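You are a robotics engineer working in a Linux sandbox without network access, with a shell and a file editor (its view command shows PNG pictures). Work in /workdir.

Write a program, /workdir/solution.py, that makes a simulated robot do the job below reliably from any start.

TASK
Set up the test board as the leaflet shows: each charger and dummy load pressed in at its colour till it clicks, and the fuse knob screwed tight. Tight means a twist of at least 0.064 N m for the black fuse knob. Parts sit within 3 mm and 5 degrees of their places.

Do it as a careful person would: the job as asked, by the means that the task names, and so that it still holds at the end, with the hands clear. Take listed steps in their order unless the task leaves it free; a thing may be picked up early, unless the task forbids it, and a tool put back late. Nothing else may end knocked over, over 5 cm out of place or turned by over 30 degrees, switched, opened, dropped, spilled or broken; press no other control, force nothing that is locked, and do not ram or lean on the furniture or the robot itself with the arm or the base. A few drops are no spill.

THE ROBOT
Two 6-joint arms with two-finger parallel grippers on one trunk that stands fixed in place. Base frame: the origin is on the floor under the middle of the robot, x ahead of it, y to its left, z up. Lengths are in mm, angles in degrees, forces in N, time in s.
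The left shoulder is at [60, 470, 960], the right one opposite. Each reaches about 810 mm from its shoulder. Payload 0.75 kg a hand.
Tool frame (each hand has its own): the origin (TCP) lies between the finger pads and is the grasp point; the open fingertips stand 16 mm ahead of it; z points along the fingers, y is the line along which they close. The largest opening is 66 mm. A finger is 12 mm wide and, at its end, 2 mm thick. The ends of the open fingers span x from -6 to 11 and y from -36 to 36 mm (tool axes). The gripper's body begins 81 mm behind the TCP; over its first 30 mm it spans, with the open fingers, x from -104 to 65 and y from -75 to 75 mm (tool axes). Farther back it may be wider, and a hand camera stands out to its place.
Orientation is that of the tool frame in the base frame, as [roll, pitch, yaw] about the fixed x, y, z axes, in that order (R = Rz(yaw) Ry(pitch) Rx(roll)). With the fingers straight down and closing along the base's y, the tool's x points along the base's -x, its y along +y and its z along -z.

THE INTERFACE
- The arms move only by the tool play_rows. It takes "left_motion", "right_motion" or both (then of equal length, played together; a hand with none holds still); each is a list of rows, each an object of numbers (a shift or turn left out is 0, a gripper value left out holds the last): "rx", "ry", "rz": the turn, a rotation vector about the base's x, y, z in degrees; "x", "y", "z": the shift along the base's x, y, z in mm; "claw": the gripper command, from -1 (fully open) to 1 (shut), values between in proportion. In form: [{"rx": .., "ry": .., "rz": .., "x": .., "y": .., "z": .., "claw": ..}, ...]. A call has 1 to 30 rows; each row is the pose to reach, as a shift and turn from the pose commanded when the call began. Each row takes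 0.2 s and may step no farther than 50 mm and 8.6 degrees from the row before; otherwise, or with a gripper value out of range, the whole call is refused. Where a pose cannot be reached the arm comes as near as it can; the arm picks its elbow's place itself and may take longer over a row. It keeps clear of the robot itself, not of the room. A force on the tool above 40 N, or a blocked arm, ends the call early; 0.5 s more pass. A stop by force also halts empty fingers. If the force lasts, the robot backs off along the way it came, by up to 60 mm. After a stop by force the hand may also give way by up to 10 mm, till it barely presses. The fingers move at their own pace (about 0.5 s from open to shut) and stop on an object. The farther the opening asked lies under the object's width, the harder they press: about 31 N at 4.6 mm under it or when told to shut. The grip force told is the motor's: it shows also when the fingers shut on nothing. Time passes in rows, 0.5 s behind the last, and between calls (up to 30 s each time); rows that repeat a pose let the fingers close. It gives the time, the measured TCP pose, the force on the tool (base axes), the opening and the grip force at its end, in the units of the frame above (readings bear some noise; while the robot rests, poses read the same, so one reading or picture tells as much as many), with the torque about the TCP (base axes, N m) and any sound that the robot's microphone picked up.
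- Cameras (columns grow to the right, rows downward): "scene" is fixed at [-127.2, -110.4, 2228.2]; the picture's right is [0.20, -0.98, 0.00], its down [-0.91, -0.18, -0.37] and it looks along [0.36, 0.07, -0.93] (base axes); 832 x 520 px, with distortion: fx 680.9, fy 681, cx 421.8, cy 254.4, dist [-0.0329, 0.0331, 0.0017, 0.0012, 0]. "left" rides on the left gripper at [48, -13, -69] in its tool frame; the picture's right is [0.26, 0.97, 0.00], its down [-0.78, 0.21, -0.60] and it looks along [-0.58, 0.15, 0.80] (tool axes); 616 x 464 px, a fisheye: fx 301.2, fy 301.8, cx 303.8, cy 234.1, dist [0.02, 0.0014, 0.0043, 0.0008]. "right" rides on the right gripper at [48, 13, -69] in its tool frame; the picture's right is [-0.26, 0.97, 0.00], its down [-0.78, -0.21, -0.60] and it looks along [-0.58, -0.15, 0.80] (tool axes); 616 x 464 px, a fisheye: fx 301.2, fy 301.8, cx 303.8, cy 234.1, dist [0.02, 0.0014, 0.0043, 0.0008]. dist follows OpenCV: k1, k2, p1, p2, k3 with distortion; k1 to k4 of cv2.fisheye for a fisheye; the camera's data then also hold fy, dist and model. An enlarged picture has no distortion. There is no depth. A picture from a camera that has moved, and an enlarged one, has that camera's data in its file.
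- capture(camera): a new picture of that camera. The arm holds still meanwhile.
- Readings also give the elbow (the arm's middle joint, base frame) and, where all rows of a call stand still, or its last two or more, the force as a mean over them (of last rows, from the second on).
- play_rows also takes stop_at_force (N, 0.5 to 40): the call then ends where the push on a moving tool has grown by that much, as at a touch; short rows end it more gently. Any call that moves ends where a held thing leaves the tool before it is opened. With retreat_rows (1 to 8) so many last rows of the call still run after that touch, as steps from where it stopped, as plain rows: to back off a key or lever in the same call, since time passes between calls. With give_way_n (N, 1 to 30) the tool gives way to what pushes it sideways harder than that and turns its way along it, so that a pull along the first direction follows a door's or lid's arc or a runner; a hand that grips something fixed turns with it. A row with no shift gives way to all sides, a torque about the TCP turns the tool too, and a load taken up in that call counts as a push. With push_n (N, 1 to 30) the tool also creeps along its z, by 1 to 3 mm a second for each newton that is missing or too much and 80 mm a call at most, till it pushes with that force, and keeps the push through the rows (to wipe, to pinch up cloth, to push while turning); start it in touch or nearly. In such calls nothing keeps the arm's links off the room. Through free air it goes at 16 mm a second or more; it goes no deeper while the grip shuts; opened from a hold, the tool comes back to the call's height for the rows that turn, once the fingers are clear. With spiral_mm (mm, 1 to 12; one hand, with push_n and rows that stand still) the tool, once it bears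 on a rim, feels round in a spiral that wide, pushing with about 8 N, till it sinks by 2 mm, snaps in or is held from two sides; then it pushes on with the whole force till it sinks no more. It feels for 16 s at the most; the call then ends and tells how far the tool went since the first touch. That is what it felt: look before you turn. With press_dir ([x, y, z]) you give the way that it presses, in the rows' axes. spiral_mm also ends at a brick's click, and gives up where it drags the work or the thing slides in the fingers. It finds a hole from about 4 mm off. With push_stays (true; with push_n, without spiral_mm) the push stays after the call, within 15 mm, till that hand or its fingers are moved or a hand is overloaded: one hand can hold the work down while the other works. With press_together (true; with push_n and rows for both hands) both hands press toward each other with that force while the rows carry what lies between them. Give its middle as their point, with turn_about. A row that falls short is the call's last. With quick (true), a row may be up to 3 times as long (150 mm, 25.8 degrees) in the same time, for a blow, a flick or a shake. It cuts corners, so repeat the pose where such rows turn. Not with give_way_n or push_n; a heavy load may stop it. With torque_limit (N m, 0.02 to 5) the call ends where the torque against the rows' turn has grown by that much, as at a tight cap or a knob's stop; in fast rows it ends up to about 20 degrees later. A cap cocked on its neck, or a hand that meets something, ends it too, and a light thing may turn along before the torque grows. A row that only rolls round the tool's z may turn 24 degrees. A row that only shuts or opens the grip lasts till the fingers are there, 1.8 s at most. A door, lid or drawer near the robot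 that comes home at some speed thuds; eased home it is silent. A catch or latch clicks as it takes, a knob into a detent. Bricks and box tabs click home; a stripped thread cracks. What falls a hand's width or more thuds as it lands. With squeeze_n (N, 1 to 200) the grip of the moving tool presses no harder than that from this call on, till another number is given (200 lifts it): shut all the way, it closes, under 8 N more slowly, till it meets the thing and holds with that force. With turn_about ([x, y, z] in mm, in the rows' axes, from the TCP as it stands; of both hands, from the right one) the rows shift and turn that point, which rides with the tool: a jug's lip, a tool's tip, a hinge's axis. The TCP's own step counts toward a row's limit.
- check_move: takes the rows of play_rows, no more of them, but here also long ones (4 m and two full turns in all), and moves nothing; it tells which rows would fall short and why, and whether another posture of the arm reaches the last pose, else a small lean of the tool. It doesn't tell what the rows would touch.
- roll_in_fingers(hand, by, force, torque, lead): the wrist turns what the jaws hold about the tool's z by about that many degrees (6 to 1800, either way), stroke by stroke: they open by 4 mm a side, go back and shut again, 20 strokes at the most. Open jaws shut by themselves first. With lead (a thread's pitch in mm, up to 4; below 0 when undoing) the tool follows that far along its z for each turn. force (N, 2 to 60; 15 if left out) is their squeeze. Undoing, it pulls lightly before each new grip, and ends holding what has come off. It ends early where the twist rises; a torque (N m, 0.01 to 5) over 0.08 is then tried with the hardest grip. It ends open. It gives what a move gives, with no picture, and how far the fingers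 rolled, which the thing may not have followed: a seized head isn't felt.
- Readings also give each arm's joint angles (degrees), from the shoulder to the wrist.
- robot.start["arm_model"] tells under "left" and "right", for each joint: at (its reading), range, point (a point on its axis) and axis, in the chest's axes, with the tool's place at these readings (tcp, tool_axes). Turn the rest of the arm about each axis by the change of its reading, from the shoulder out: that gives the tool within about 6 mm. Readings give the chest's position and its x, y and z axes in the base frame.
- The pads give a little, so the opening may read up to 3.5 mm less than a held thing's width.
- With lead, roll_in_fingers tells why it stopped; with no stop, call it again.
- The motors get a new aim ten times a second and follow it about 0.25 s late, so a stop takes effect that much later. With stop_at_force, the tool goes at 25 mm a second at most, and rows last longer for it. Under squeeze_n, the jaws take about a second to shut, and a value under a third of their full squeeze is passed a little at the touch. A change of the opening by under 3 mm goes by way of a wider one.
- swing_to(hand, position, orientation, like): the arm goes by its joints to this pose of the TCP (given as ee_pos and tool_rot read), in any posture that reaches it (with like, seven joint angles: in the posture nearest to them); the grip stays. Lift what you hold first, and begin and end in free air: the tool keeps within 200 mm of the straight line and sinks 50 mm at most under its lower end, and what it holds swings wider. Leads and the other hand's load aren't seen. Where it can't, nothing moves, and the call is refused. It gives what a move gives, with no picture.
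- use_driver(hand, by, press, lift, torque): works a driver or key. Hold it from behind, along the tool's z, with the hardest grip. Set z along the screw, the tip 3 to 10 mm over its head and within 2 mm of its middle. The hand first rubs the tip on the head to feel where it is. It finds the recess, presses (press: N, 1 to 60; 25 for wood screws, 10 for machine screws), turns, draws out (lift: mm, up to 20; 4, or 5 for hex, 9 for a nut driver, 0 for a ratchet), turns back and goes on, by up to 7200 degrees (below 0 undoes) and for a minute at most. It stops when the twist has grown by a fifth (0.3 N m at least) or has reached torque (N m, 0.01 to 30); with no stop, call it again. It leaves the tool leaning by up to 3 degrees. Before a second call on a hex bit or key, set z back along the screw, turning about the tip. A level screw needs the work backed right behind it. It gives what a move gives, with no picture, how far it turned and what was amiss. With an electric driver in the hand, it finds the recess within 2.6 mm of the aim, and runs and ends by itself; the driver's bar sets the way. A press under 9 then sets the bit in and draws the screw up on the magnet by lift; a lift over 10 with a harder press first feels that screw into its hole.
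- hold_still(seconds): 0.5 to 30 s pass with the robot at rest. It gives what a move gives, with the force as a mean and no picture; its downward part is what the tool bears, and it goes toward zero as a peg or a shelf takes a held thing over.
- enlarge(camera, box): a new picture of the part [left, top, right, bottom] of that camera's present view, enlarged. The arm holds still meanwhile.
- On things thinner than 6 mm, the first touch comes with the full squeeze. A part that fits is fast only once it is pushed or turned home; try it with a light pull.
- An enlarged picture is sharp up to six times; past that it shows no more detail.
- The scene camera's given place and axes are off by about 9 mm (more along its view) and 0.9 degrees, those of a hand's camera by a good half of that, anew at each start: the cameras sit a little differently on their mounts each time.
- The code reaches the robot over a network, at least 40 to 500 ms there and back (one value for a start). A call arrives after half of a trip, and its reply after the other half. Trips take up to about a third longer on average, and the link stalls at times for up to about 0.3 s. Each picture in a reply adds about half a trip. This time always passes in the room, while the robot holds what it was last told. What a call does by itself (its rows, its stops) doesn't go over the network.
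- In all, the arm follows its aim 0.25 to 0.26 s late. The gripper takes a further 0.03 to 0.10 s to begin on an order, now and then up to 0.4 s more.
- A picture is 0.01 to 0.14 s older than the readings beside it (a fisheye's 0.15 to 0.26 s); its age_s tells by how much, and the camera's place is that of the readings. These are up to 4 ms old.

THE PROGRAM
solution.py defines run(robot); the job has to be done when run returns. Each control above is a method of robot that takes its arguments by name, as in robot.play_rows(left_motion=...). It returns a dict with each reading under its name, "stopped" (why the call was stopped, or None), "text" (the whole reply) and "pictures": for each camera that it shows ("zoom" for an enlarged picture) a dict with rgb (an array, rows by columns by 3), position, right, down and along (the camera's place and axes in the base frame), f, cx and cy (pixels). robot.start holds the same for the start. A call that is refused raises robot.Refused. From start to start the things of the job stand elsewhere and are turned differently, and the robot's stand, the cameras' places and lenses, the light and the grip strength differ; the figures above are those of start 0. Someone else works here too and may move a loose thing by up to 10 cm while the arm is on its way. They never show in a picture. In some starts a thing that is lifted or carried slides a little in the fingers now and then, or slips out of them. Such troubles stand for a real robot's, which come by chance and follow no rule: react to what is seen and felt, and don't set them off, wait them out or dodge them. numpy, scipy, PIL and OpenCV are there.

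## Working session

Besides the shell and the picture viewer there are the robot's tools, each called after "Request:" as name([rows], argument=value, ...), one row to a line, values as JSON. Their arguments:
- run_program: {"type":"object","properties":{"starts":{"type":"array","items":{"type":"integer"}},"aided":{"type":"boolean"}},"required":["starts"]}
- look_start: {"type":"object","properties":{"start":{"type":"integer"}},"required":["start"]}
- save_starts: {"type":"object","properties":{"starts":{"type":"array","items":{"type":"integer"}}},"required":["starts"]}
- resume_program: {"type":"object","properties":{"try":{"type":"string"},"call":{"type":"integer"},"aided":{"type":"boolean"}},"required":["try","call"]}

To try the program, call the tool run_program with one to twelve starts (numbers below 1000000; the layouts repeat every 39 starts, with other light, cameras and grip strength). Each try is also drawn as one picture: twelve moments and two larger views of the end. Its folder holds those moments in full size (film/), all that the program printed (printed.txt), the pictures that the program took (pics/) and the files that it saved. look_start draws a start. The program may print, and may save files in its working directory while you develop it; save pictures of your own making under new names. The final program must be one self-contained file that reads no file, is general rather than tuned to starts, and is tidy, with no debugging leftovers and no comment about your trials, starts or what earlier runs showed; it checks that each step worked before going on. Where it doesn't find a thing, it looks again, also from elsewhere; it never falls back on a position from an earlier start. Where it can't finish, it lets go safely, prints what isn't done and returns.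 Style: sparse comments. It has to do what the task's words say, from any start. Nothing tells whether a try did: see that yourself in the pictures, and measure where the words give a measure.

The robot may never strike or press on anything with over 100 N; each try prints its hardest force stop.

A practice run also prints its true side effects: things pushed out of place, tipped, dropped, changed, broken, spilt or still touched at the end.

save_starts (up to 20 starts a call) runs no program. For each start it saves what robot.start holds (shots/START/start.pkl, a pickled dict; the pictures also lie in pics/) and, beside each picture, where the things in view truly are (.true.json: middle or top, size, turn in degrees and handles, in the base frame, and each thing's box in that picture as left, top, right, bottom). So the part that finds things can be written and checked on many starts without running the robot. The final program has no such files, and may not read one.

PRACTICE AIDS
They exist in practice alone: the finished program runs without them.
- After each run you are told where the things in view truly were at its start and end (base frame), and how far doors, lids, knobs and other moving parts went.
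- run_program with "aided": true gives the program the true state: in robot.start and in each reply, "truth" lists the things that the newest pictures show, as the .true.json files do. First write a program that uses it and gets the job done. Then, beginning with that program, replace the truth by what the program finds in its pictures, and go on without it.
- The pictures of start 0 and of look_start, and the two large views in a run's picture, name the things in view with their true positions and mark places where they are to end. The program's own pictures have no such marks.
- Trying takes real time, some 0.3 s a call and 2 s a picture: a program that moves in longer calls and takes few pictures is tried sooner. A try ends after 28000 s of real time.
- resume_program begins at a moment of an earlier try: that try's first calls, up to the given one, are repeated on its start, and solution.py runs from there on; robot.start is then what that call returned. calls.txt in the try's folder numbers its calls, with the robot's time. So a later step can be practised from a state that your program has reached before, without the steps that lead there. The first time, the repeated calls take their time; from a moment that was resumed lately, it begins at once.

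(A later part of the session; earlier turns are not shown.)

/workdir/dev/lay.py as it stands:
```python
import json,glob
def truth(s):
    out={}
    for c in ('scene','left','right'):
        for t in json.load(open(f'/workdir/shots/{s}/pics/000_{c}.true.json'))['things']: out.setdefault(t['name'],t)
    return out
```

```bash
cd /workdir/dev; cat src/j_job.py
```

```text
# ---------------------------------------------------------------- the job

PATIENCE = 8                    # failures allowed for each part
MOST_PUSHES = 26
THREAD = 4.0                    # how far the knob sinks as it is screwed in
FULL_TURN = 720                 # the degrees that this takes at least
TIGHT = 0.08                    # N m, with a margin over the 0.064 asked for
KNOB_SQUEEZE = 12               # so light that the fingers slip on the knob once it is well tight
FINGERTIP = np.array([5.0, 0, 16.5])


class Job(Surveyor):
    def __init__(self, robot):
        super().__init__(robot)
        self.pushes, self.placed_for, self.loose = 0, None, []
        self.screwed, self.tight = 0, False

    # The board

    def shove(self, push, steps, arm, posture):
        """Pushes the board with the shut fingers, leading the soft joints by as much force as it proves to need."""
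        bench, start = self.bench, self.bench.board
        ready = start @ push.face @ pose(-X * STANDOFF) @ PUSHERS[posture]
        self.travel(arm, arm.joints(shifted(ready, Z * 70)), 0)
        arm.move(shifted(ready, Z * 45), 12)
        arm.move(ready, 12)
        marks = np.linspace(-1, steps + 2, 60)
        faces, done, effort = push.boards(start, marks) @ push.face, 0.0, 0.7
        try:
            for _ in range(2 * steps + 4):
                aim, commands = min(max(done, 0) + 0.9, steps), []
                for board in push.boards(start, np.linspace(max(done, 0), aim, 6)):
                    T, force = board @ push.face @ PUSHERS[posture], board[:3, :3] @ push.force
                    q, point = arm.joints(T), apply(T, TOUCHES[posture])
                    strain = arm.strain(force, point, q)
                    effort = min(effort, 7 / max(abs(strain[0]), 1))
                    commands.append(q + arm.lead(q, np.sign(strain)) + effort * strain)
                stopped = arm.play(list(np.linspace(arm.command, commands[0], 3)[1:]) + commands[1:] + commands[-1:])
                depth = ((apply(arm.tool, TOUCHES[posture]) - faces[:, :3, 3]) * faces[:, :3, 0]).sum(1)
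                done = np.interp(0, -depth, marks)
                trace('shove', aim, done, effort, arm.force, arm.command - arm.q, apply(inv(board @ push.face) @ arm.tool, TOUCHES[posture]), stopped)
                if stopped or done > steps - 0.12:
                    break
                give = max(arm.jacobian(q, point)[:3] @ strain @ unit(force), 12)
                effort = np.clip(effort + 0.8 * np.interp(aim, marks, -depth) / give, 0.3, 1.8)
        finally:
            bench.set_board(push.boards(start, [max(done, 0)])[0])
            away = shifted(arm.tool, -(bench.board @ push.face)[:3, 0] * 8)
            arm.play(np.linspace(arm.command, arm.joints(away) + arm.lead(arm.q), 5)[1:])
        arm.move(shifted(away, Z * 70), 14)
        trace('expected', place_of(bench.board))
        self.find_board()
        trace('found', place_of(bench.board))

    def place_board(self, parts):
        """Moves the board, if need be, to where the arms can do the work on these parts."""
        route = []
        while self.pushes < MOST_PUSHES:
            placing = Placing(self.bench, self.arms, parts)
            if not route or placing.pusher(route[0][0], self.bench.board, route[0][1])[0] < route[0][1]:
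                cost, route = placing.search()
                trace('route', cost, [(PUSHES.index(p), k) for p, k in route])
                if not route:
                    return
            push, steps = route.pop(0)
            expected = push.boards(self.bench.board, [steps])[0]
            self.pushes += 1
            self.shove(push, steps, *placing.pusher(push, self.bench.board, steps)[2:])
            if np.any(np.array(gap(expected, self.bench.board)) > (14, 4)):
                route = []

    # Taking and laying down

    def fetch(self, part, plan):
        """Looks from above the grasp and takes the part; returns the plan used, or None if the part has been moved."""
        bench, arm, grasps = self.bench, plan.arm, GRASPS[part.kind]
        looks = np.array([shifted(plan.tool, Z * rise) for rise in (50, 70, 95, 125)])
        clear = (Relief(bench.heights(), (4,), 6).room(looks, hand_points(OPEN)) > 0) & (arm.slack(looks) > 0)
        merit = arm.sight(looks, apply(part.T, part.kind.shell)) + 2 * clear - 0.04 * np.arange(4)
        self.travel(arm, arm.joints(looks[merit.argmax()]), OPEN)
        before = part.T
        bench.refine(arm.look(apply(part.T, corners(part.kind.low + part.kind.tip - 22, part.kind.high + 22))), part)
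        trace('refined', part.name, part.sure, gap(before, part.T))
        if not part.sure:
            raise Trouble("the " + part.name + " is no longer where it was")
        planned, plan = plan, Planner(bench, [arm], part, plan.tool).best(arm, plan.onward, plan.stopover)
        if plan.merit == -np.inf or np.any(np.array(gap(plan.tool, planned.tool)) > (20, 30)):
            return None
        bench.misses.setdefault((part, arm), np.zeros(len(grasps.lean)))[plan.grasp] += 1
        above = shifted(plan.tool, Z * 32)
        arm.move(shifted(plan.tool, Z * max(arm.tool[2, 3] - plan.tool[2, 3] - 8, 40)), width=plan.opening)
        arm.move(above, 10)
        arm.settle(above, within=(1.2, 3))
        arm.move(shifted(plan.tool, Z * 2), 6)
        part.sure, part.leads = False, [part.T]
        miss = arm.settle(plan.tool, tries=5)
        if miss > 2.8:
            raise Trouble("the fingers did not get down around the " + part.name)
        arm.grip(0)
        trace('gripped', part.name, miss, arm.width, grasps.width[plan.grasp], grasps.lean[plan.grasp], plan.merit, arm.q)
        if not -4.5 < arm.width - grasps.width[plan.grasp] < 3.5:
            arm.grip(plan.opening)
            raise Trouble("the fingers did not close on the " + part.name)
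        astray = inv(arm.tool) @ plan.tool
        astray = turned(pose((apply(astray, PAD) - PAD) * (1, 0, 1)), rotvec(astray[:3, :3]) * Y, PAD)
        arm.part, arm.held, arm.span, part.held = part, astray @ grasps.held[plan.grasp], grasps.width[plan.grasp], True
        arm.lift()
        return plan

    def check_grip(self, arm):
        if arm.width < arm.span - 6:
            raise Trouble("the " + arm.part.name + " has slipped out")

    def look_at_held(self, arm, more):
        """Finds how the part sits between the fingers, in a picture that also shows some more points."""
        part = arm.part
        view = arm.look(np.vstack([apply(arm.tool @ arm.held, corners(part.kind.low + part.kind.tip - 6, part.kind.high + 6)), more]))
        self.check_grip(arm)
        fit = fit_held(view, part, arm.tool, arm.held)
        trace('held', part.name, fit.share, fit.count, (inv(arm.tool) @ fit.T - arm.held)[:3, 3], rotvec((inv(arm.tool) @ fit.T)[:3, :3] @ arm.held[:3, :3].T))
        if fit.share > 0.45:
            arm.held = inv(arm.tool) @ fit.T
        for piece in (part.kind.body, part.kind.stem_box):
            view.hide(apply(arm.tool @ arm.held, piece), 5)
        return view

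    def release(self, arm, opening):
        arm.play([arm.q + arm.lead(arm.q)] * 3)
        part = arm.part
        part.T = arm.tool @ arm.held
        arm.grip(opening)
        arm.part, part.held, part.leads = None, False, [part.T]
        arm.lift()

    def lay_down(self, arm, stopover=None):
        part = arm.part
        planner = Planner(self.bench, [], part)
        choices = [[stopover]] * (stopover is not None) + [list(planner.stopovers(self.random, 80, up)) for up in (False, True)]
        target = next(filter(None, (planner.target(arm, poses) for poses in choices)), None)
        if target is None:
            raise Trouble("there is no place to lay down the " + part.name)
        rest, opening = target
        tool = rest @ inv(arm.held)
        self.travel(arm, arm.joints(shifted(tool, Z * 45)))
        self.look_at_held(arm, rest[None, :3, 3])
        tool = (planner.target(arm, [rest]) or (tool @ arm.held,))[0] @ inv(arm.held)
        lowest = min(apply(tool @ arm.held, part.kind.hull)[:, 2].min(), apply(tool, hand_points(arm.span))[:, 2].min())
        arm.move(shifted(tool, Z * (TABLE + 10 - lowest)), 10)
        arm.move(shifted(tool, Z * (TABLE + 0.5 - lowest)), 4)
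        self.release(arm, opening)
        self.bench.misses = {key: misses for key, misses in self.bench.misses.items() if key[0] is not part}

    # Mounting

    def find_seat(self, view, part):
        """Where the part's seat is, as seen in a close view."""
        bench = self.bench
        base = next((other for other in bench.parts if other.kind is CHARGER and other.colour == part.colour), None)
        for other in bench.mounted():
            if other is not base:
                view.hide(apply(other.T, other.kind.body), 8)
        if part.kind is LOAD:
            guesses = base.T, align(view, base, [base.T], 8)[0][1]
            fit = max((fit_part(view, base, T, False, sigma=(4, 4, 0.8, 0.5, 0.5, 1)) for T in guesses), key=Fit.merit)
            board = fit.T @ inv(base.T) @ bench.board
        else:
            fit = max((fit_board(view, bench.board, rough, sigma=(4, 4, 0.8, 0.4, 0.4, 0.6)) for rough in (False, True)), key=Fit.merit)
            board = fit.T
        trace('seat', fit.share, fit.count, (board @ part.seat - bench.board @ part.seat)[:3, 3], rotvec(board[:3, :3] @ bench.board[:3, :3].T))
        if fit.share < 0.55 or fit.count < 25 or gap(board @ part.seat, bench.board @ part.seat)[0] > 9:
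            self.find_board()
            raise Trouble("the seat of the " + part.name + " was not where it should be")
        return board @ part.seat

    def press(self, arm, point, most):
        """Presses down ever harder till something clicks; tells whether it did."""
        base = arm.command.copy()
        for force in range(4, most + 1, 3):
            if "snap" in arm.sounds or arm.play([base + arm.strain(-Z * force, point)] * 3):
                break
        trace('pressed', force, arm.sounds, arm.reply['stopped'])
        clicked, arm.sounds = "snap" in arm.sounds, [sound for sound in arm.sounds if sound != "snap"]
        return clicked

    def vantage(self, arm, entry, seat):
        """A tool pose over the entry from which the held part doesn't hide its seat."""
        marks = apply(seat, rectangle((0, 0, 0), (18, 12), 0, 6)[:, :3])
        shifts = np.array([self.bench.board[:3, 1] * aside + Z * rise for rise in (25, 45) for aside in (0, -20, 20, -40, 40)])
        tools = np.array([shifted(entry, shift) for shift in shifts])
        clear = (Relief(self.bench.heights(), (4,), 5).room(tools, arm.outline(arm.width)) > 0) & (arm.slack(tools) > 0)
        return tools[np.argmax(np.minimum(arm.sight(tools, marks, arm.width), 0.7) - norm(shifts) / 130 + 2 * clear)]

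    def insert(self, arm):
        """Puts the held part into its seat, or lays it down if it can't get there as it is held."""
        part, kind = arm.part, arm.part.kind
        planner, seat, looked = Planner(self.bench, [], part), self.bench.board @ part.seat, None
        for _ in range(3):
            target = planner.target(arm, [seat])
            if target is None:
                return self.lay_down(arm)
            seat, opening = target
            entry = shifted(seat, Z * kind.stem) @ inv(arm.held)
            if looked is not None and np.all(np.array(gap(entry, looked)) < (12, 9)):
                break
            self.travel(arm, arm.joints(self.vantage(arm, entry, seat)))
            seat, looked = self.find_seat(self.look_at_held(arm, apply(seat, corners((-45, -45, 0), (45, 45, 0)))), part), entry
        else:
            raise Trouble("the " + part.name + " keeps shifting between the fingers")

        def tip():
            return apply(inv(seat) @ arm.tool @ arm.held, kind.tip)

        # The tip enters by a turn of the shoulder alone, so that no other joint's friction can spoil the aim.
        sweep = arm.jacobian(arm.q, seat[:3, 3])[:3, 1]
        glide = sweep / sweep[2]
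        hover = shifted(entry, glide * 3.5 + self.random.normal(0, 0.25 * min(part.failures, 3), 3) * (1, 1, 0))
        above = shifted(hover, Z * 18)
        arm.go(np.vstack([arm.straight(above, 12), arm.straight(shifted(hover, Z * 2), 5, above)]))
        miss = arm.settle(hover, apply(arm.held, kind.tip), (0.5, 1.5), 1.3, 12, glide)
        trace('hover', miss, tip(), arm.q)
        arm.go([arm.q + np.eye(6)[1] * (tip()[2] + 3) / -sweep[2] * share for share in (0.3, 0.6, 1)], learn=False)
        trace('in', tip())
        depth = kind.stem - THREAD * (kind is KNOB)
        for goal in (8, depth) if depth > 8 else (depth,):
            arm.go(arm.straight(shifted(arm.tool, -Z * (tip()[2] + goal)), 3), learn=False)
            trace('down', goal, tip(), arm.sounds)
            if goal == 8 and tip()[2] > -3:
                raise Trouble("the " + part.name + " did not find its hole")
        if kind is KNOB:
            self.press(arm, seat[:3, 3], 4)
            home = tip()[2] < 2.5 - depth
        else:
            home = self.press(arm, seat[:3, 3], 25)
        trace('home', home, tip())
        self.check_grip(arm)
        if not home:
            raise Trouble("the " + part.name + " did not go home")
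        part.done = part.sure = part.sunk = True
        try:
            self.release(arm, opening)
        finally:
            part.T = self.bench.board @ part.seat

    def press_home(self, part):
        """Presses on the top of a mounted part that may have come loose."""
        top, relief = apply(part.T, Z * part.kind.height), Relief(self.bench.heights([part]), above=4)
        tools = np.array([pose(top - R @ FINGERTIP, R) for R in itertools.starmap(
            tool_axes, itertools.product(range(0, 360, 20), range(0, 50, 8), (0, 180)))])
        merits = np.array([rate(arm, tools, np.array(-8), relief)[0] + 6 * -tools[:, 2, 2] for arm in self.arms])
        if merits.max() == -np.inf:
            raise Trouble("the " + part.name + " is out of reach")
        arm, tool = self.arms[merits.max(1).argmax()], tools[merits.max(0).argmax()]
        tool = shifted(tool, Z * (top[2] - apply(tool, SHUT)[:, 2].min()))
        self.travel(arm, arm.joints(shifted(tool, Z * 40)), 0)
        arm.move(shifted(tool, Z * 8), 8)
        arm.settle(shifted(tool, Z * 6), FINGERTIP)
        arm.move(tool, 3, learn=False)
        self.press(arm, top, 16)
        arm.move(shifted(tool, Z * 50), 10, learn=False)

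    def tighten(self, knob):
        """Screws the knob in by strokes of the wrist alone, till the fingers slip on it."""
        turns = np.arange(42, -43, -6)
        tools = self.bench.board @ screwing_tools(turns)
        options = []
        for arm in self.arms:
            runs = ndimage.label((arm.slack(tools) > 1.5) & (arm.slack(pose(Z * 50) @ tools) > 0))[0]
            options += [(min(np.sum(runs == k), 10), arm.slack(tools[runs == k]).mean(), arm, runs == k) for k in range(1, runs.max() + 1)]
        count, _, arm, chosen = max(options + [(0, 0, None, None)], key=lambda option: option[:2])
        if count < 4:
            self.placed_for = None
            raise Trouble("the knob is out of reach")
        tool, stroke = tools[chosen][0], np.ptp(turns[chosen])
        self.travel(arm, arm.joints(shifted(tools[chosen][chosen.sum() // 2], Z * 55)), OPEN)
        view = arm.look(apply(knob.T, corners((-40, -40, 0), (40, 40, 18))))
        for other in self.bench.mounted():
            if other is not knob:
                view.hide(apply(other.T, other.kind.body), 8)
        fit = max((fit_part(view, knob, shifted(knob.T, Z * rise), False, sigma=(2, 2, 2, 1, 1, 1)) for rise in (0, THREAD)), key=Fit.merit)
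        trace('knob', fit.share, fit.count, (fit.T - knob.T)[:3, 3], stroke, arm.side)
        if fit.share < 0.4 or norm((fit.T - knob.T)[:2, 3]) > 5:
            self.find_board()
            raise Trouble("the knob was not seen in its holder")
        tool = shifted(tool, (fit.T - knob.T)[:3, 3] * (1, 1, 0))
        arm.move(shifted(tool, Z * 50), width=38)
        arm.move(shifted(tool, Z * 24), 8)
        arm.settle(shifted(tool, Z * 22), Z * 10, (1, 3))
        arm.move(shifted(tool, Z), 6)
        if arm.settle(tool, Z * 10, (0.7, 1.5), 1.2) > 3:
            raise Trouble("the fingers did not get down around the knob")
        base, roll, twists = arm.command.copy(), np.eye(6)[5], []
        arm.play([base + roll * 15] * 2)
        idle = arm.torque @ arm.tool[:3, 2]
        try:
            for _ in range(700 // stroke + 18):
                turn = stroke if self.screwed + stroke < 0.95 * FULL_TURN else min(stroke, 30)
                start = base + roll * (stroke - turn) / 2
                steps = [(arm.command, 36), (start, 36), (start, 36), (start, 0), (start, 0)] + [(start + roll * turn, 0)] * 2
                if arm.play(*zip(*steps), squeeze_n=KNOB_SQUEEZE) or arm.width < 14:
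                    break
                self.screwed += turn
                twists.append(idle - arm.torque @ arm.tool[:3, 2])
                trace('stroke', self.screwed, arm.width, idle, twists[-1], (arm.command - arm.q)[5], arm.tool[:3, 3] - tool[:3, 3], arm.sounds)
                self.tight = self.screwed > FULL_TURN and len(twists) > 2 and np.median(twists[-3:]) > TIGHT and twists[-1] > TIGHT
                if self.tight:
                    break
        finally:
            arm.grip(38, squeeze_n=200)
        arm.lift()
        if not self.tight:
            raise Trouble("the knob did not get tight")

    # The order of the work

    def listen(self):
        """A pop means that a mounted part near that hand has come loose."""
        for arm in self.arms:
            if "pop" in arm.sounds:
                near = sorted(self.bench.mounted(), key=lambda part: norm(apply(part.T, part.kind.middle) - arm.tool[:3, 3]))
                colours = list(dict.fromkeys(part.colour for part in near if part.kind is not KNOB))[:3]
                self.loose += [colour for colour in colours if colour not in self.loose]
            arm.sounds = []

    def recover(self):
        """Brings the hands up into free air after something went wrong."""
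        for arm in self.arms:
            part = arm.part
            if part is not None:
                arm.grip(None)
                part.T = arm.tool @ arm.held
                if arm.width < arm.span - 6:
                    arm.part, part.held, part.sure, part.leads = None, False, False, []
            if arm.tool[2, 3] < 900:
                start = arm.tool
                for rise in (12, 30, 55):
                    arm.follow(arm.straight(shifted(start, Z * rise), 8), learn=False)

    def advance(self, parts):
        """Takes the next step with one of the parts."""
        bench = self.bench
        for arm in self.arms:
            if arm.part is not None:
                self.current = arm.part
                return self.insert(arm) if arm.part.failures % 4 < 3 else self.lay_down(arm)
        waiting = [part for part in bench.parts if not part.done and part.failures < PATIENCE]
        for self.current in sorted(waiting, key=lambda part: 0 if part.T is None else -part.T[1, 3]):
            self.find(self.current)
        self.current = max(parts, key=lambda part: -part.failures)
        if self.placed_for is None or self.placed_for is not parts[0].kind:
            self.place_board(waiting)
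            self.placed_for = parts[0].kind
        planners = [Planner(bench, self.arms, part) for part in parts]
        plans = [planner.direct() for planner in planners]
        if max(plan.merit for plan in plans) < 3:
            plans = [max(plan, planner.indirect(self.random), key=lambda p: p.merit - 16 * (p.stopover is not None))
                     for plan, planner in zip(plans, planners)]
        plan, self.current = max(zip(plans, parts), key=lambda pair: pair[0].merit - 3 * pair[1].failures)
        if plan.merit == -np.inf:
            self.placed_for, bench.clutter, bench.ground = None, max(bench.clutter - 35, 35), None
            raise Trouble("there is no way to mount the " + self.current.name)
        plan = self.fetch(self.current, plan)
        if plan is None:
            self.current.failures += 0.3
        elif plan.stopover is None:
            self.insert(plan.arm)
        else:
            self.current.failures += 0.5
            self.lay_down(plan.arm, plan.stopover)

    def pending(self):
        """The parts of the leaflet's earliest step that isn't finished."""
        parts = self.bench.parts
        ready = [part for part in parts if not part.done and part.failures < PATIENCE and
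                 (part.kind is not LOAD or parts[COLOURS.index(part.colour)].done)]
        return [part for part in ready if part.kind is ready[0].kind]

    def work(self):
        knob = self.bench.parts[-1]
        for _ in range(150):
            self.listen()
            try:
                if self.loose and not any(arm.part for arm in self.arms):
                    colour = self.loose.pop()
                    self.current = [part for part in self.bench.mounted() if part.colour == colour][-1]
                    self.press_home(self.current)
                elif self.pending():
                    self.advance(self.pending())
                elif knob.done and not self.tight and knob.failures < PATIENCE:
                    self.current = knob
                    if self.placed_for is None:
                        self.place_board([])
                    self.tighten(knob)
                else:
                    return
            except Trouble as trouble:
                print("Trying again:", trouble)
                self.current.failures += 1
                self.recover()


def run(robot):
    job = Job(robot)
    job.prepare()
    job.work()
    for arm in job.arms:
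        job.park(arm)
    print("Not done:", [part.name for part in job.bench.parts if not part.done], job.tight)
```

```bash
cd /workdir/dev; cat src/x_trace.py x_trace.py 2>/dev/null | head -80; cat build.sh; cat m_run.py; cat oracle.py; wc -l mock.py; nproc
```

```text
import os
np.set_printoptions(precision=2,suppress=True,linewidth=250)
_log=open('trace.txt','w')
def _f(v):
    if isinstance(v,(float,np.floating)): return f'{v:.2f}'
    if isinstance(v,tuple): return '('+' '.join(map(_f,v))+')'
    return ' '.join(str(v).split())
def trace(*a): print(_calls[0],*map(_f,a),file=_log,flush=True)
_calls=[0]; _read=Arm.read
def _r(self,reply):
    _calls[0]=round(reply['time_s'])
    if reply.get('stopped'): trace('STOP',reply['stopped'])
    h=[r for r in reply['text'].splitlines() if r.startswith('heard')]
    if h: trace('SOUND',h)
    _read(self,reply)
Arm.read=_r
_rec=Job.recover
def _rc(self):
    import sys; trace('TROUBLE',sys.exc_info()[1]); _rec(self)
Job.recover=_rc

import pickle,zlib,time as _time
_t0=_time.time(); _n=[0]
def _dump(job,name):
    robots=[a.robot for a in job.arms]; keep=[(a.lens,a.reply) for a in job.arms]
    for a in job.arms: a.robot=None; a.lens={**a.lens,'rgb':np.zeros((464,616,3),np.uint8)}; a.reply=None
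    def plain(o): return o
    class P(pickle.Pickler):
        def persistent_id(self,o):
            if isinstance(o,Kind): return 'K'+o.name
            if isinstance(o,type) and o.__name__ in('Job','Arm','Bench','Part','View'): return 'C'+o.__name__
    import io; b=io.BytesIO(); P(b).dump(job); open(name,'wb').write(zlib.compress(b.getvalue(),1))
    for a,r,k in zip(job.arms,robots,keep): a.robot=r; a.lens,a.reply=k
def load_job(name):
    import io
    class U(pickle.Unpickler):
        def persistent_load(self,p): return globals()[p[1:].upper() if p[0]=='K' else p[1:]]
    return U(io.BytesIO(zlib.decompress(open(name,'rb').read()))).load()
_adv=Job.advance
def _a(self,parts):
    _dump(self,f'job{_calls[0]}.pkl'); trace('--- advance wall',round(_time.time()-_t0),'cpu',round(_time.process_time())); return _adv(self,parts)
Job.advance=_a
_look=Arm.look; _views=[]
def _l(self,points):
    v=_look(self,points); P=self.part
    _views.append(dict(t=_calls[0],side=self.side,q=self.q,width=self.width,T=v.T,f=v.f,centre=v.centre,white=self.white,tool=self.tool,told=v.told,held=self.held,part=P and P.name)); pickle.dump(_views,open('views.pkl','wb')); return v
Arm.look=_l
#!/bin/bash
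# build.sh [experiment.py]
cd /workdir/dev; cat src/*.py $1 > ../solution.py; python3 -m py_compile ../solution.py && wc -l ../solution.py
exec(open('lib.py').read()); exec(open('mock.py').read())
import sys,traceback,os,io,contextlib
ORACLE='-r' not in sys.argv
if ORACLE: exec(open('oracle.py').read())
os.makedirs('/tmp/mk',exist_ok=True); os.chdir('/tmp/mk')
def shove(self,push,steps,arm,posture):
    r=arm.robot; start=self.bench.board; ready=start@push.face@pose(-X*STANDOFF)@PUSHERS[posture]
    self.travel(arm,arm.joints(shifted(ready,Z*70)),0); arm.move(ready,12); arm.move(shifted(ready,Z*70),12); r.time+=10
    old=r.W['board']; new=push.boards(old,[steps+r.rng.normal()*.1])[0]; new=shifted(new,r.rng.normal(size=3)*(2,2,0)); r.W['board']=new
    for P in self.bench.mounted(): r.W['parts'][P.name][2]=new@inv(old)@r.W['parts'][P.name][2]
    self.bench.set_board(push.boards(start,[steps])[0]); self.find_board(); trace('found',place_of(self.bench.board),place_of(new))
Job.shove=shove
src=open('/workdir/dev/x_trace.py').read(); R0,C0,A0,L0=Arm.read,Job.recover,Job.advance,Arm.look
for a in [a for a in sys.argv[1:] if a[0]!='-']:
    s,*ev=a.split(':'); s=int(s); Arm.read,Job.recover,Job.advance,Arm.look=R0,C0,A0,L0; os.makedirs(f'/tmp/mk/{s}',exist_ok=True); os.chdir(f'/tmp/mk/{s}'); os.system('rm -f *.pkl'); exec(src)
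    r=Mock(s,events={int(e[1:]):dict(d='slip',s='slide')[e[0]] for e in ev}); t=time.time(); buf=io.StringIO()
    if ORACLE:
        MOCK[0]=r
        for k in SIDES: r.off[k]*=0; r.cam[k]=(r.cam[k][0],np.eye(4))
    try:
        with contextlib.redirect_stdout(buf): run(r)
    except Exception: traceback.print_exc(limit=-3)
    tr=open('trace.txt').read(); msgs=[l.replace('Trying again: ','').replace('the ','') for l in buf.getvalue().splitlines()]
    print(a,'OK ' if len(r.snapped)==10 and r.turn>735 else 'BAD',f"cpu {time.time()-t:.0f} t {r.time:.0f} pics {r.pics} push {tr.count('found')} grips {tr.count('gripped')}",{h:r.hits.count(h) for h in set(r.hits)} or '',{m:msgs.count(m) for m in msgs} or '',flush=True)
# perception replaced by the mock's truth plus noise
RNG=np.random.default_rng(0); MOCK=[None]
def noisy(T,p=.4,a=.3): return pose(T[:3,3]+RNG.normal(size=3)*p,rot(RNG.normal(size=3)*a)@T[:3,:3])
def mkfit(T,share=.95,n=300):
    f=Fit(T,np.arange(n)<share*n,np.zeros(n),np.zeros(6)); f.sunk=T[2,2]>.99 and (abs(T[2,3]-776)<1.5 or abs(T[2,3]-795)<1.5); return f
def true_T(part): return MOCK[0].W['parts'][part.name][2]
def shown(view,part): return view.free(view.project(apply(true_T(part),part.kind.shell))).mean()
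def _enlarge(s,camera,box):
    s.pics+=1; s.time+=.3; lens=s.start['pictures'][camera]; l,t,r,b=box; h=max(r-l,b-t)/2
    d=(np.array([l+r,t+b])/2-(lens['cx'],lens['cy']))/lens['f']; T=forward(camera,s.q[camera])@s.cam[camera][0]@pose(R=rot(np.degrees(np.r_[-d[1],d[0],0])))
    out=s.reply(); out['pictures']['zoom']=dict(rgb=np.zeros((616,616,3),np.uint8),f=308/np.tan(h/lens['f']),cx=307.5,cy=307.5,position=T[:3,3],right=T[:3,0],down=T[:3,1],along=T[:3,2]); return out
Mock.enlarge=_enlarge
def _leads(self,views,parts):
    out=[]
    for p in parts:
        for v in views:
            if shown(v,p)>.8:
                f=mkfit(true_T(p)); f.T=noisy(f.T); out.append((1.8,p,f))
    return out
Bench.leads=_leads
def _refine(self,view,part):
    part.sure=shown(view,part)>.3
    if part.sure: part.sunk=mkfit(true_T(part)).sunk; part.T=noisy(true_T(part),.3)
Bench.refine=_refine
def _nb(self,view):
    self.seen[:]=True; self.ground=None; self.bare=MOCK[0].ground.copy()
    for sd in self.solids(): self.bare|=cv2.dilate(footprint(sd).astype(np.uint8),disc(2))>0
Bench.note_bare=_nb
def _fb(self,views): self.blocks=list(MOCK[0].W['blocks']); self.roll=MOCK[0].W['roll']
Bench.find_blocks=_fb; Bench.find_roll=_fb
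def search_board(view,near=None,**o): return mkfit(noisy(MOCK[0].W['board'],.2,.03))
def fit_board(view,T,rough=False,**o): return mkfit(noisy(MOCK[0].W['board'],.1,.02))
def white_of(view,T): return np.zeros(3)
def calibrate(arms,sightings,place): return place
def fit_held(view,part,tool,held): return mkfit(noisy(true_T(part),.1,.1))
def fit_part(view,part,T,stem=True,**o): return mkfit(noisy(true_T(part),.1,.05),n=int(150*shown(view,part))+1)
def align(view,part,guesses,span,level=True): return [(.9*(gap(T,true_T(part))[0]<6),T) for T in guesses]
180 mock.py
2
```

```bash
cd /workdir; cut -c1-230 runs/027_start85/trace.txt | head -330
```

```text
121 --- advance wall 186 cpu 51
146 route 9.22 [(1, 2), (7, 5), (6, 3)]
158 shove 0.90 0.85 0.70 [ 6.3 -20.2 0.6] [ 1.82 -0.74 1.5 0.54 0.66 -0.39] [-2.46 1.98 -2.76] None
160 shove 1.75 1.69 0.80 [ 2.8 -18.3 2. ] [ 2.45 -0.5 1.45 0.66 0.59 -0.25] [-3.08 2.41 -1.63] None
163 shove 2 1.90 0.92 [ 2. -19.8 4.1] [ 2.93 -0.27 1.45 1.11 0.93 -0.21] [-4.74 2.87 -0.93] None
166 expected [462.28 193.33 -15.63]
169 found [471.18 188.48 -16.35]
188 shove 0.90 0.37 0.70 [-6.2 16.2 4. ] [-6.41 -0.4 -1.39 -0.91 0.47 0.08] [-25.53 -7.19 -37.79] None
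190 STOP stopped in row 8 (left hand): the arm was blocked (hand on something outside); the commanded pose is now the measured one
190 shove 1.27 0.57 1.00 [ 3.1 -0.7 -1.3] [0. 0. 0. 0. 0. 0.] [-33.43 -8.7 -38.51] stopped in row 8 (left hand): the arm was blocked (hand on something outside); the commanded pose is now the measured one
193 expected [462.25 175.63 -20.89]
196 found [466.02 175.9 -20.72]
196 route 6.00 [(7, 5), (6, 3)]
209 shove 0.90 0.29 0.70 [-5.7 15.9 3.8] [-6.93 0.72 -0.45 -1.21 0.37 0.04] [-29.3 -8.31 -38.26] None
211 STOP stopped in row 7 (left hand): the arm was blocked (hand on something outside); the commanded pose is now the measured one
211 shove 1.19 0.49 1.05 [ 4.9 -1.1 -1.9] [0. 0. 0. 0. 0. 0.] [-32.96 -9.94 -38.22] stopped in row 7 (left hand): the arm was blocked (hand on something outside); the commanded pose is now the measured one
214 expected [457.46 165.28 -24.68]
217 found [461.06 164.39 -24.73]
217 route 6.00 [(7, 5), (6, 3)]
230 shove 0.90 0.28 0.70 [-1.1 15. 1.9] [-7.28 0.94 -0.87 -1.01 0.74 -0.21] [-29.88 -7.35 -36.94] None
232 STOP stopped in row 7 (left hand): the arm was blocked (hand on something outside); the commanded pose is now the measured one
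232 shove 1.18 0.47 1.05 [ 2.8 -1.3 -1.4] [0. 0. 0. 0. 0. 0.] [-33.58 -8.74 -37.41] stopped in row 7 (left hand): the arm was blocked (hand on something outside); the commanded pose is now the measured one
235 expected [452.19 154.8 -28.52]
239 found [454.9 154.42 -28.56]
239 route 6.00 [(7, 4), (6, 3)]
252 shove 0.90 0.28 0.70 [-5.9 17.7 3.2] [-7.17 0.78 -0.51 -1.23 0.48 0.04] [-29.7 -7.82 -36.03] None
254 STOP stopped in row 7 (left hand): the arm was blocked (hand on something outside); the commanded pose is now the measured one
254 shove 1.18 0.52 1.05 [ 0.9 0.1 -0.5] [0. 0. 0. 0. 0. 0.] [-31.52 -8.56 -36.85] stopped in row 7 (left hand): the arm was blocked (hand on something outside); the commanded pose is now the measured one
257 expected [444.44 144.6 -32.72]
261 found [448.15 143.9 -32.82]
261 route 6.00 [(7, 4), (6, 3)]
273 shove 0.90 0.26 0.70 [ 2. 14.3 3.1] [-7.14 0.83 -0.56 -0.99 0.91 -0.01] [-30.82 -7.08 -34.92] None
275 STOP stopped in row 7 (left hand): the arm was blocked (hand on something outside); the commanded pose is now the measured one
275 shove 1.16 0.47 1.06 [ 2.9 -2.1 -1.7] [0. 0. 0. 0. 0. 0.] [-32.93 -8.75 -37.66] stopped in row 7 (left hand): the arm was blocked (hand on something outside); the commanded pose is now the measured one
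278 expected [438.13 135.75 -36.56]
281 found [439.79 135.79 -36.57]
281 route 6.00 [(7, 4), (6, 3)]
293 shove 0.90 0.24 0.70 [-5.3 17.9 4.8] [-6.95 1.06 -0.66 -1.39 0.9 0.03] [-31.51 -10.05 -35.6 ] None
295 STOP stopped in row 8 (left hand): the arm was blocked (hand on something outside); the commanded pose is now the measured one
295 shove 1.14 0.51 1.08 [ 6.5 -3.8 -0.9] [0. 0. 0. 0. 0. 0.] [-29.98 -9.71 -37.28] stopped in row 8 (left hand): the arm was blocked (hand on something outside); the commanded pose is now the measured one
298 expected [428.34 127.7 -40.64]
301 found [432.73 124.16 -40.76]
301 route 6.00 [(7, 3), (6, 3)]
313 shove 0.90 0.23 0.70 [9.3 8.3 2.4] [-7.01 1.07 -0.31 -1.02 1.15 -0.14] [-31.68 -10.1 -34.77] None
315 STOP stopped in row 8 (left hand): the arm was blocked (hand on something outside); the commanded pose is now the measured one
315 shove 1.13 0.54 1.08 [-5. 2.7 0.4] [0. 0. 0. 0. 0. 0.] [-28.23 -11.82 -37.08] stopped in row 8 (left hand): the arm was blocked (hand on something outside); the commanded pose is now the measured one
318 expected [420.02 116.54 -45.06]
321 found [422.94 115.24 -45.2 ]
321 route 6.00 [(7, 3), (6, 3)]
333 shove 0.90 0.29 0.70 [6.3 9.6 3.3] [-6.77 0.95 -0.44 0.97 2.17 -0.76] [-29.17 -9.22 -31.71] None
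335 STOP stopped in row 8 (left hand): the arm was blocked (hand on something outside); the commanded pose is now the measured one
335 shove 1.19 0.66 1.05 [-0.8 1.5 -1.2] [0. 0. 0. 0. 0. 0.] [-24.88 -11.45 -35.37] stopped in row 8 (left hand): the arm was blocked (hand on something outside); the commanded pose is now the measured one
338 expected [406.51 107.23 -50.5 ]
341 found [410.45 104.57 -50.68]
341 route 6.00 [(7, 3), (6, 2)]
353 shove 0.90 0.31 0.70 [ 8.9 10.3 2.2] [-6.88 0.73 -0.02 -0.28 2.03 -0.04] [-27.88 -11.18 -35.01] None
355 STOP stopped in row 8 (left hand): the arm was blocked (hand on something outside); the commanded pose is now the measured one
355 shove 1.21 0.70 1.05 [ 0.5 -0.8 -0.9] [0. 0. 0. 0. 0. 0.] [-24.22 -12.37 -36.51] stopped in row 8 (left hand): the arm was blocked (hand on something outside); the commanded pose is now the measured one
358 expected [392.39 97.87 -56.27]
362 found [396.57 94.33 -56.46]
362 route 7.42 [(2, 1), (7, 1)]
376 shove 0.90 0.72 0.70 [18.3 3.5 4. ] [-3.58 2.32 1.39 -1.96 -1.22 -0.71] [-8.87 -0.8 1.01] None
378 shove 1 0.84 1.05 [18.4 7.2 7.3] [-4.29 2.67 1.34 -2.75 -1.26 -0.1 ] [-7.66 -2.16 1.84] None
381 shove 1 0.93 1.35 [18.9 7.1 7.8] [-4.6 3.01 1.13 -2.66 -1.16 -0.09] [-3.38 -4.15 2.26] None
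384 expected [372.61 85.08 -49.01]
387 found [377.09 81.85 -48.65]
398 shove 0.90 0.27 0.70 [ 5.5 10.9 1.3] [-7.09 0.78 0.13 -2.05 0.47 0.32] [-30.03 -10.96 -37.72] None
400 STOP stopped in row 7 (left hand): the arm was blocked (hand on something outside); the commanded pose is now the measured one
400 shove 1 0.37 1.07 [ 7. -6.2 -1.6] [0. 0. 0. 0. 0. 0.] [-29.96 -9.5 -37.52] stopped in row 7 (left hand): the arm was blocked (hand on something outside); the commanded pose is now the measured one
403 expected [367.72 77.74 -51.62]
406 found [369.37 77.13 -51.68]
406 route 18.02 [(8, 1), (4, 1), (7, 1), (8, 1), (2, 1)]
424 shove 0.90 1.01 0.70 [-16.6 17.5 3.4] [-0.79 1.42 -1.6 -4.96 -1.57 3.01] [ 2.81 8.02 -19.45] None
428 expected [384.75 57.68 -51.66]
433 found [384.62 58.58 -52.17]
448 shove 0.90 0.97 0.70 [-15. -16.9 4.2] [-0.18 -1.13 -1.84 -1.09 -1.35 0.29] [ 3.1 14.77 -15.01] None
452 expected [398.8 81.14 -44.44]
460 found [404.33 74.82 -43.6 ]
470 shove 0.90 0.28 0.70 [ 2.8 14.4 4.5] [-6.79 1.18 -0.99 -0.33 1.59 0.6 ] [-29.22 -13.71 -40.07] None
473 STOP stopped in row 8 (left hand): the arm was blocked (hand on something outside); the commanded pose is now the measured one
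473 shove 1 0.59 1.02 [ 5.9 -4. -2.5] [0. 0. 0. 0. 0. 0.] [-19.46 -12.54 -40.76] stopped in row 8 (left hand): the arm was blocked (hand on something outside); the commanded pose is now the measured one
476 expected [390.01 67.24 -48.3 ]
479 found [393.45 66.02 -48.42]
479 route 6.48 [(4, 1), (7, 4)]
495 shove 0.90 0.98 0.70 [-15.7 -18.1 3.3] [ 0.19 -1.27 -2.23 0.25 -0.78 -1.09] [ 3.56 15.69 -14.29] None
498 expected [406.23 89.71 -40.61]
507 found [411.99 84.05 -39.72]
507 route 6.81 [(4, 1), (7, 3)]
524 shove 0.90 1.05 0.70 [-15.6 -19.8 1.9] [ 1.31 -1.35 -1.67 0.29 -1.37 -0.35] [ 6.97 11.65 -11.12] None
527 expected [421.57 111.3 -31.33]
535 found [429.09 106.29 -30.34]
546 shove 0.90 0.16 0.70 [ 2.3 15.1 2.4] [-7.32 1.45 -1.06 -2.08 0.52 0.11] [-34.98 -10.23 -38.11] None
548 STOP stopped in row 6 (left hand): the arm was blocked (hand on something outside); the commanded pose is now the measured one
548 shove 1.06 0.18 1.09 [ 1.4 -0.2 0. ] [0. 0. 0. 0. 0. 0.] [-42.17 -11.38 -37.88] stopped in row 6 (left hand): the arm was blocked (hand on something outside); the commanded pose is now the measured one
551 expected [425.51 102.97 -31.76]
554 found [426.61 102.66 -31.75]
554 route 9.00 [(1, 1), (7, 3), (6, 3)]
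567 shove 0.90 0.85 0.70 [ -2.4 -15.4 -4.7] [ 3.11 1.3 0.08 1.24 -0.15 -0.56] [ -2.39 13.22 -34.43] None
569 shove 1 1.01 0.78 [ -3.5 -16.2 -4.6] [ 3.05 1.4 -0.16 1.02 0.07 -0.29] [ 0.63 13.21 -34.48] None
573 expected [435.99 128.95 -39.85]
577 found [441.77 122.9 -40.44]
587 shove 0.90 0.32 0.70 [-3.3 14.9 5.2] [-7.08 0.92 -0.63 0.53 1.56 -0.2 ] [-27.14 -13.37 -37.95] None
589 STOP stopped in row 8 (left hand): the arm was blocked (hand on something outside); the commanded pose is now the measured one
589 shove 1.22 0.63 1.01 [ 7.3 -4.1 -2.7] [0. 0. 0. 0. 0. 0.] [-28.01 -14.02 -40.69] stopped in row 8 (left hand): the arm was blocked (hand on something outside); the commanded pose is now the measured one
593 expected [426.92 114.01 -45.46]
596 found [430.27 111.51 -45.77]
596 route 7.40 [(3, 1), (7, 2)]
608 shove 0.90 0.56 0.70 [12.9 12.5 3.9] [-5.02 1.72 -0.09 -2.44 -1.99 -0.75] [-16.29 9.42 12.72] None
610 shove 1 0.85 1.29 [ 7.7 18.6 8.5] [-5.51 1.95 -0.34 -2.74 -2.48 -0.9 ] [-6.92 10.4 15.24] None
613 shove 1 0.94 1.54 [ 6. 18.3 5.8] [-5.63 2.11 -0.55 -2.96 -2.3 -0.84] [-2.61 10.99 16.21] None
616 expected [418.92 88.06 -38.21]
618 found [417.72 92.61 -38.57]
630 shove 0.90 0.35 0.70 [ 2.5 17.4 5.9] [-7.25 1.22 -0.85 -0.04 1.25 -0.16] [-26.02 -10.44 -36.57] None
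632 STOP stopped in row 8 (left hand): the arm was blocked (hand on something outside); the commanded pose is now the measured one
632 shove 1.25 0.72 0.99 [ 8.6 -5.2 -2.8] [0. 0. 0. 0. 0. 0.] [-25.22 -11.43 -40.61] stopped in row 8 (left hand): the arm was blocked (hand on something outside); the commanded pose is now the measured one
636 expected [400.97 81.99 -44.33]
639 found [405.26 79.71 -44.41]
639 route 15.00 [(7, 1), (4, 5), (1, 1), (6, 5), (6, 3)]
654 shove 0.90 0.33 0.70 [-1.8 14.5 4.7] [-7.37 1.44 -1.32 -0.08 1.76 -0.18] [-26.66 -13.19 -37.53] None
656 STOP stopped in row 8 (left hand): the arm was blocked (hand on something outside); the commanded pose is now the measured one
656 shove 1 0.68 1.00 [ 4.9 -3.5 -2.1] [0. 0. 0. 0. 0. 0.] [-14.88 -13.34 -40.79] stopped in row 8 (left hand): the arm was blocked (hand on something outside); the commanded pose is now the measured one
660 expected [388.42 71.24 -49.88]
663 found [392.21 68.98 -50.03]
663 route 6.73 [(4, 1), (7, 4)]
680 shove 0.90 1.04 0.70 [-16.1 -19.2 3.7] [ 0.26 -1.37 -1.69 -0.28 -1.16 -0.27] [ 6.6 14.05 -13.03] None
684 expected [406.43 93.9 -41.7 ]
692 found [412.83 87.46 -40.72]
692 route 7.48 [(4, 1), (7, 3)]
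709 shove 0.90 1.00 0.70 [-16.5 -21.2 2.8] [ 1.3 -1.23 -1.96 0.39 -0.91 -0.6 ] [ 4.78 12.04 -14.5 ] None
713 expected [422.53 113.31 -32.71]
721 found [429.08 108.78 -31.9 ]
732 shove 0.90 0.16 0.70 [-4.4 19.7 6.9] [-7.01 1.27 -0.33 -2.56 0.01 0.77] [-34.79 -13.05 -39.67] None
734 STOP stopped in row 6 (left hand): the arm was blocked (hand on something outside); the commanded pose is now the measured one
734 shove 1.06 0.16 1.09 [ 7.9 -4.2 -1.4] [0. 0. 0. 0. 0. 0.] [-42.89 -12.9 -39. ] stopped in row 6 (left hand): the arm was blocked (hand on something outside); the commanded pose is now the measured one
737 expected [425.85 105.94 -33.14]
740 found [426.36 105.69 -33.19]
746 refined red charger True (1.24 1.32)
760 gripped red charger 0.90 34.90 36 0 11.15 [ -9.7 32.41 91.37 -3.22 56.7 -12.54]
766 held red charger 0.86 116 [-1.34 1.47 0.2 ] [-0.17 0.22 -0.02]
766 seat 0.95 113 [ 0.73 -0.26 -0.17] [-0.06 0.21 0.11]
781 hover 1.04 [-1.4 -0.12 3.43] [ -46.5 13.44 113.35 -3.44 52.64 -102.63]
783 in [-0.21 -0.11 -2.67]
784 down 8 [ 0.24 -0.01 -6.75] []
786 down 19.00 [ -0.07 -0.07 -15.19] []
788 SOUND ['heard: snap']
788 pressed 10 ['snap'] None
788 home True [ 0.18 -0.14 -18.96]
793 --- advance wall 1140 cpu 149
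797 refined yellow charger True (1.45 1.14)
811 gripped yellow charger 0.87 34.80 36 0 11.16 [-1.3 30.99 94.23 -3.25 55.59 -3.27]
817 held yellow charger 0.75 101 [-0.92 0.83 -0.18] [ 0.51 0.91 -0.26]
817 seat 0.97 166 [ 0.88 -0.15 0.22] [0.01 0.12 0.1 ]
830 hover 1.47 [-0.14 -0.07 2.95] [-42. 44.83 59.41 -3.05 75.93 -98.04]
831 in [-0.57 0.23 -1.35]
832 down 8 [-0.88 0.8 -5.94] []
834 down 19.00 [ -1.01 0.85 -13.4 ] []
837 SOUND ['heard: snap']
837 pressed 10 ['snap'] None
837 home True [ -0.91 0.96 -19.28]
842 --- advance wall 1227 cpu 151
848 refined green charger True (1.55 2.82)
866 gripped green charger 0.76 22.50 24 12 10.81 [ -6.28 21.44 112.02 -20.42 45.67 92.98]
872 held green charger 0.83 109 [-0.37 -0.33 -0.77] [0.49 0.07 0.15]
872 seat 0.92 88 [ 0.36 -0.05 -0.03] [ 0.15 -0.05 0.1 ]
886 hover 1.35 [-1.26 0.68 3.57] [-41.59 50.15 49.7 -2.08 68.21 -8.24]
888 in [-1.01 1.83 -0.69]
889 down 8 [-1.01 0.28 -8.17] []
891 down 19.00 [ -1.03 0.47 -14.69] []
894 SOUND ['heard: snap']
894 pressed 10 ['snap'] None
894 home True [ -0.37 0.52 -18.59]
898 --- advance wall 1327 cpu 153
904 refined blue charger True (1.60 0.57)
925 gripped blue charger 1.29 35.50 36 55 7.94 [ -5.78 45.48 84.04 -50.82 41.39 -85.67]
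942 held blue charger 0.81 121 [ 2.34 -0.86 1.45] [0.12 2.5 0.19]
942 seat 1.00 105 [ 1.18 0.26 -0.08] [ 0.19 -0.18 0.05]
956 hover 1.32 [-1.95 -1.11 5.1 ] [-21.76 41.5 83.75 -61.36 80.53 126.92]
957 in [ 1.28 -0.57 -1.86]
958 down 8 [-0.1 -0.04 -6.02] []
960 down 19.00 [ -0.27 0.35 -13.5 ] []
968 SOUND ['heard: snap']
968 pressed 22 ['snap'] None
968 home True [ -0.33 1.08 -20.2 ]
973 --- advance wall 1469 cpu 155
985 refined white charger True (0.43 1.00)
1004 gripped white charger 0.69 35.00 36 55 4.76 [ 23.32 23.37 135.03 -101.94 27.06 -36. ]
1018 held white charger 0.87 95 [ 1.91 -1.1 0.29] [-0.75 -0.23 -0.08]
1018 seat 1.00 102 [ 1.32 0.26 -0.16] [ 0.04 -0.19 0.12]
1033 hover 1.27 [-1.67 -0.03 3.19] [-21.61 33.52 99.99 -59.81 75.21 132.91]
1035 in [ 0.36 0.83 -4.28]
1036 down 8 [-0.2 0.79 -7.08] []
1038 down 19.00 [ -0.31 1.26 -13.33] []
1040 SOUND ['heard: snap']
1040 pressed 10 ['snap'] None
1040 home True [ -0.19 1.45 -18.27]
1045 --- advance wall 1592 cpu 157
1055 refined yellow load False (0.00 0.00)
1055 TROUBLE the yellow load is no longer where it was
1060 --- advance wall 1612 cpu 157
1073 refined blue load True (25.96 137.35)
1073 --- advance wall 1637 cpu 163
1078 refined white load False (0.00 0.00)
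1078 TROUBLE the white load is no longer where it was
1084 --- advance wall 1652 cpu 166
1094 refined green load True (2.61 1.51)
1104 gripped green load 0.52 20.70 22 41 9.14 [ 46.3 34.5 101.39 -64.93 38.76 105.95]
1110 held green load 0.97 141 [-0.63 0.08 -1.39] [-0.07 -0.51 -0.17]
1110 seat 0.99 71 [1.17 1.81 0.63] [-0.66 0.22 0.09]
1115 hover 0.70 [-0.12 0.78 3.97] [ 49.04 52.87 48.48 5.54 39.88 -13.1 ]
1117 in [-0.48 -0.14 -3.27]
1118 down 6.50 [-0.47 0.45 -5.03] []
1119 SOUND ['heard: snap']
1119 pressed 7 ['snap'] None
1119 home True [ 0.19 0.64 -6.04]
1124 --- advance wall 1721 cpu 170
1129 refined red load False (0.00 0.00)
1129 TROUBLE the red load is no longer where it was
1135 --- advance wall 1737 cpu 172
1147 refined blue load True (28.41 127.46)
1147 --- advance wall 1758 cpu 177
1151 refined yellow load False (0.00 0.00)
1151 TROUBLE the yellow load is no longer where it was
1157 --- advance wall 1774 cpu 179
1167 refined blue load True (26.91 131.31)
1167 --- advance wall 1795 cpu 184
1171 refined white load False (0.00 0.00)
1171 TROUBLE the white load is no longer where it was
1178 --- advance wall 1810 cpu 186
1189 refined blue load True (26.70 131.29)
1189 --- advance wall 1829 cpu 190
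1193 refined red load False (0.00 0.00)
1193 TROUBLE the red load is no longer where it was
1200 --- advance wall 1846 cpu 193
1211 refined blue load False (0.00 0.00)
1211 TROUBLE the blue load is no longer where it was
1218 --- advance wall 1873 cpu 197
1228 refined yellow load True (26.66 131.07)
1228 --- advance wall 1894 cpu 202
1233 refined white load True (2.17 0.49)
1240 gripped white load 0.36 21.00 22 41 9.07 [ 39.66 39.8 90.46 -60.16 37.77 95.22]
1246 held white load 0.92 134 [-0.11 0.01 -0.21] [ 0.08 -0.07 -0.03]
1246 seat 0.76 62 [ 1.77 -0.19 0.25] [0.03 0.26 0.14]
1251 hover 1.06 [ 0.17 -0.07 1.91] [66.3 51.59 51.96 -9.38 36.39 11.61]
1252 in [ 0.12 -0.52 -4.33]
1253 SOUND ['heard: snap']
1253 down 6.50 [-0.3 0.45 -5.86] ['snap']
1253 pressed 4 ['snap'] None
1253 home True [-0.3 0.45 -5.86]
1258 --- advance wall 1943 cpu 204
1262 refined blue load False (0.00 0.00)
1262 TROUBLE the blue load is no longer where it was
1269 --- advance wall 1957 cpu 206
1280 refined red load True (2.21 0.38)
1291 gripped red load 0.96 20.60 22 41 8.61 [ 22.64 48.18 73.28 20.53 93.9 -152.16]
1300 held red load 0.86 126 [-0.39 0.3 0.3 ] [-0.04 -0.38 -0.05]
1300 seat 0.99 73 [-0.12 1.53 -0.09] [-0.59 -0.03 -0.07]
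1316 hover 1.28 [-0.95 -0.56 1.58] [ 72.71 57.77 39.18 -14.59 45.89 19.71]
1317 in [-0.53 -1.08 -1. ]
1319 down 6.50 [ 0.41 -0.65 -5.13] []
1320 SOUND ['heard: snap']
1320 pressed 7 ['snap'] None
1320 home True [ 0.52 0.03 -6.32]
1325 --- advance wall 2048 cpu 210
1330 refined yellow load True (27.21 130.56)
1330 --- advance wall 2058 cpu 212
1334 refined blue load True (2.55 1.78)
1344 gripped blue load 0.66 20.80 22 41 9.26 [ 54.3 30.7 108.86 -64.49 42.19 114.26]
1350 held blue load 0.98 143 [-0.59 0.11 -0.83] [-0.46 -0.25 0.06]
1350 seat 0.99 72 [ 1.17 0.99 -0.34] [-0.31 0.32 -0.24]
1366 hover 2.02 [0.14 0.67 4.22] [60.97 51.71 50.77 -6.03 38.91 5.3 ]
1367 in [0.22 0.66 0.21]
1369 down 6.50 [ 0.24 2.67 -0.14] []
1370 SOUND ['heard: snap']
1370 pressed 7 ['snap'] None
1370 home True [-0.1 0.47 -6.39]
1375 --- advance wall 2130 cpu 214
1381 refined yellow load True (27.34 129.57)
1381 --- advance wall 2141 cpu 217
1391 refined yellow load True (2.72 0.70)
1399 gripped yellow load 0.58 20.70 22 41 9.28 [ 40.95 27.5 115.59 -76.91 32.94 116.26]
1405 held yellow load 0.97 141 [-0.16 0.28 -1. ] [-0.38 -0.15 -0.05]
1405 seat 1.00 71 [0.19 1.36 0.52] [-0.87 -0.18 0.19]
1412 hover 1.11 [-0.03 0.63 4.33] [55.02 50.53 53.07 0.09 36.55 -4.83]
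1414 in [-0.28 -0.19 -3.82]
1415 SOUND ['heard: snap']
1415 down 6.50 [-0.05 0.11 -6.65] ['snap']
1415 pressed 4 ['snap'] None
1415 home True [-0.05 0.11 -6.65]
1416 SOUND ['heard: pop']
1443 pressed 16 [] None
1464 pressed 16 [] None
1482 SOUND ['heard: snap']
1482 pressed 4 ['snap'] None
1484 --- advance wall 2286 cpu 219
1497 refined black knob True (2.56 1.37)
1506 gripped black knob 0.62 24.20 26 41 7.55 [ 38.11 43.36 85.53 -52.01 57.46 111.78]
1513 held black knob 0.59 71 [-0.26 0.19 -0.16] [ 0.32 1.05 -0.28]
1513 seat 1.00 54 [0.96 0.6 0.53] [ 0. -0.05 0.08]
1519 hover 0.62 [0.1 1.08 3.49] [ 42.17 57.15 49.15 16.52 34.97 -27.72]
1520 in [-0.19 -0.62 -5.35]
1522 down 8 [ 0.44 -1.59 -9.2 ] []
1523 down 15.00 [ 0.76 -0.46 -12.85] []
1524 pressed 4 [] None
1524 home True [ 0.24 -0.54 -15.28]
1529 TROUBLE the knob is out of reach
1534 TROUBLE the knob is out of reach
1534 TROUBLE the knob is out of reach
1534 TROUBLE the knob is out of reach
1534 TROUBLE the knob is out of reach
1534 TROUBLE the knob is out of reach
1534 TROUBLE the knob is out of reach
1534 TROUBLE the knob is out of reach
```

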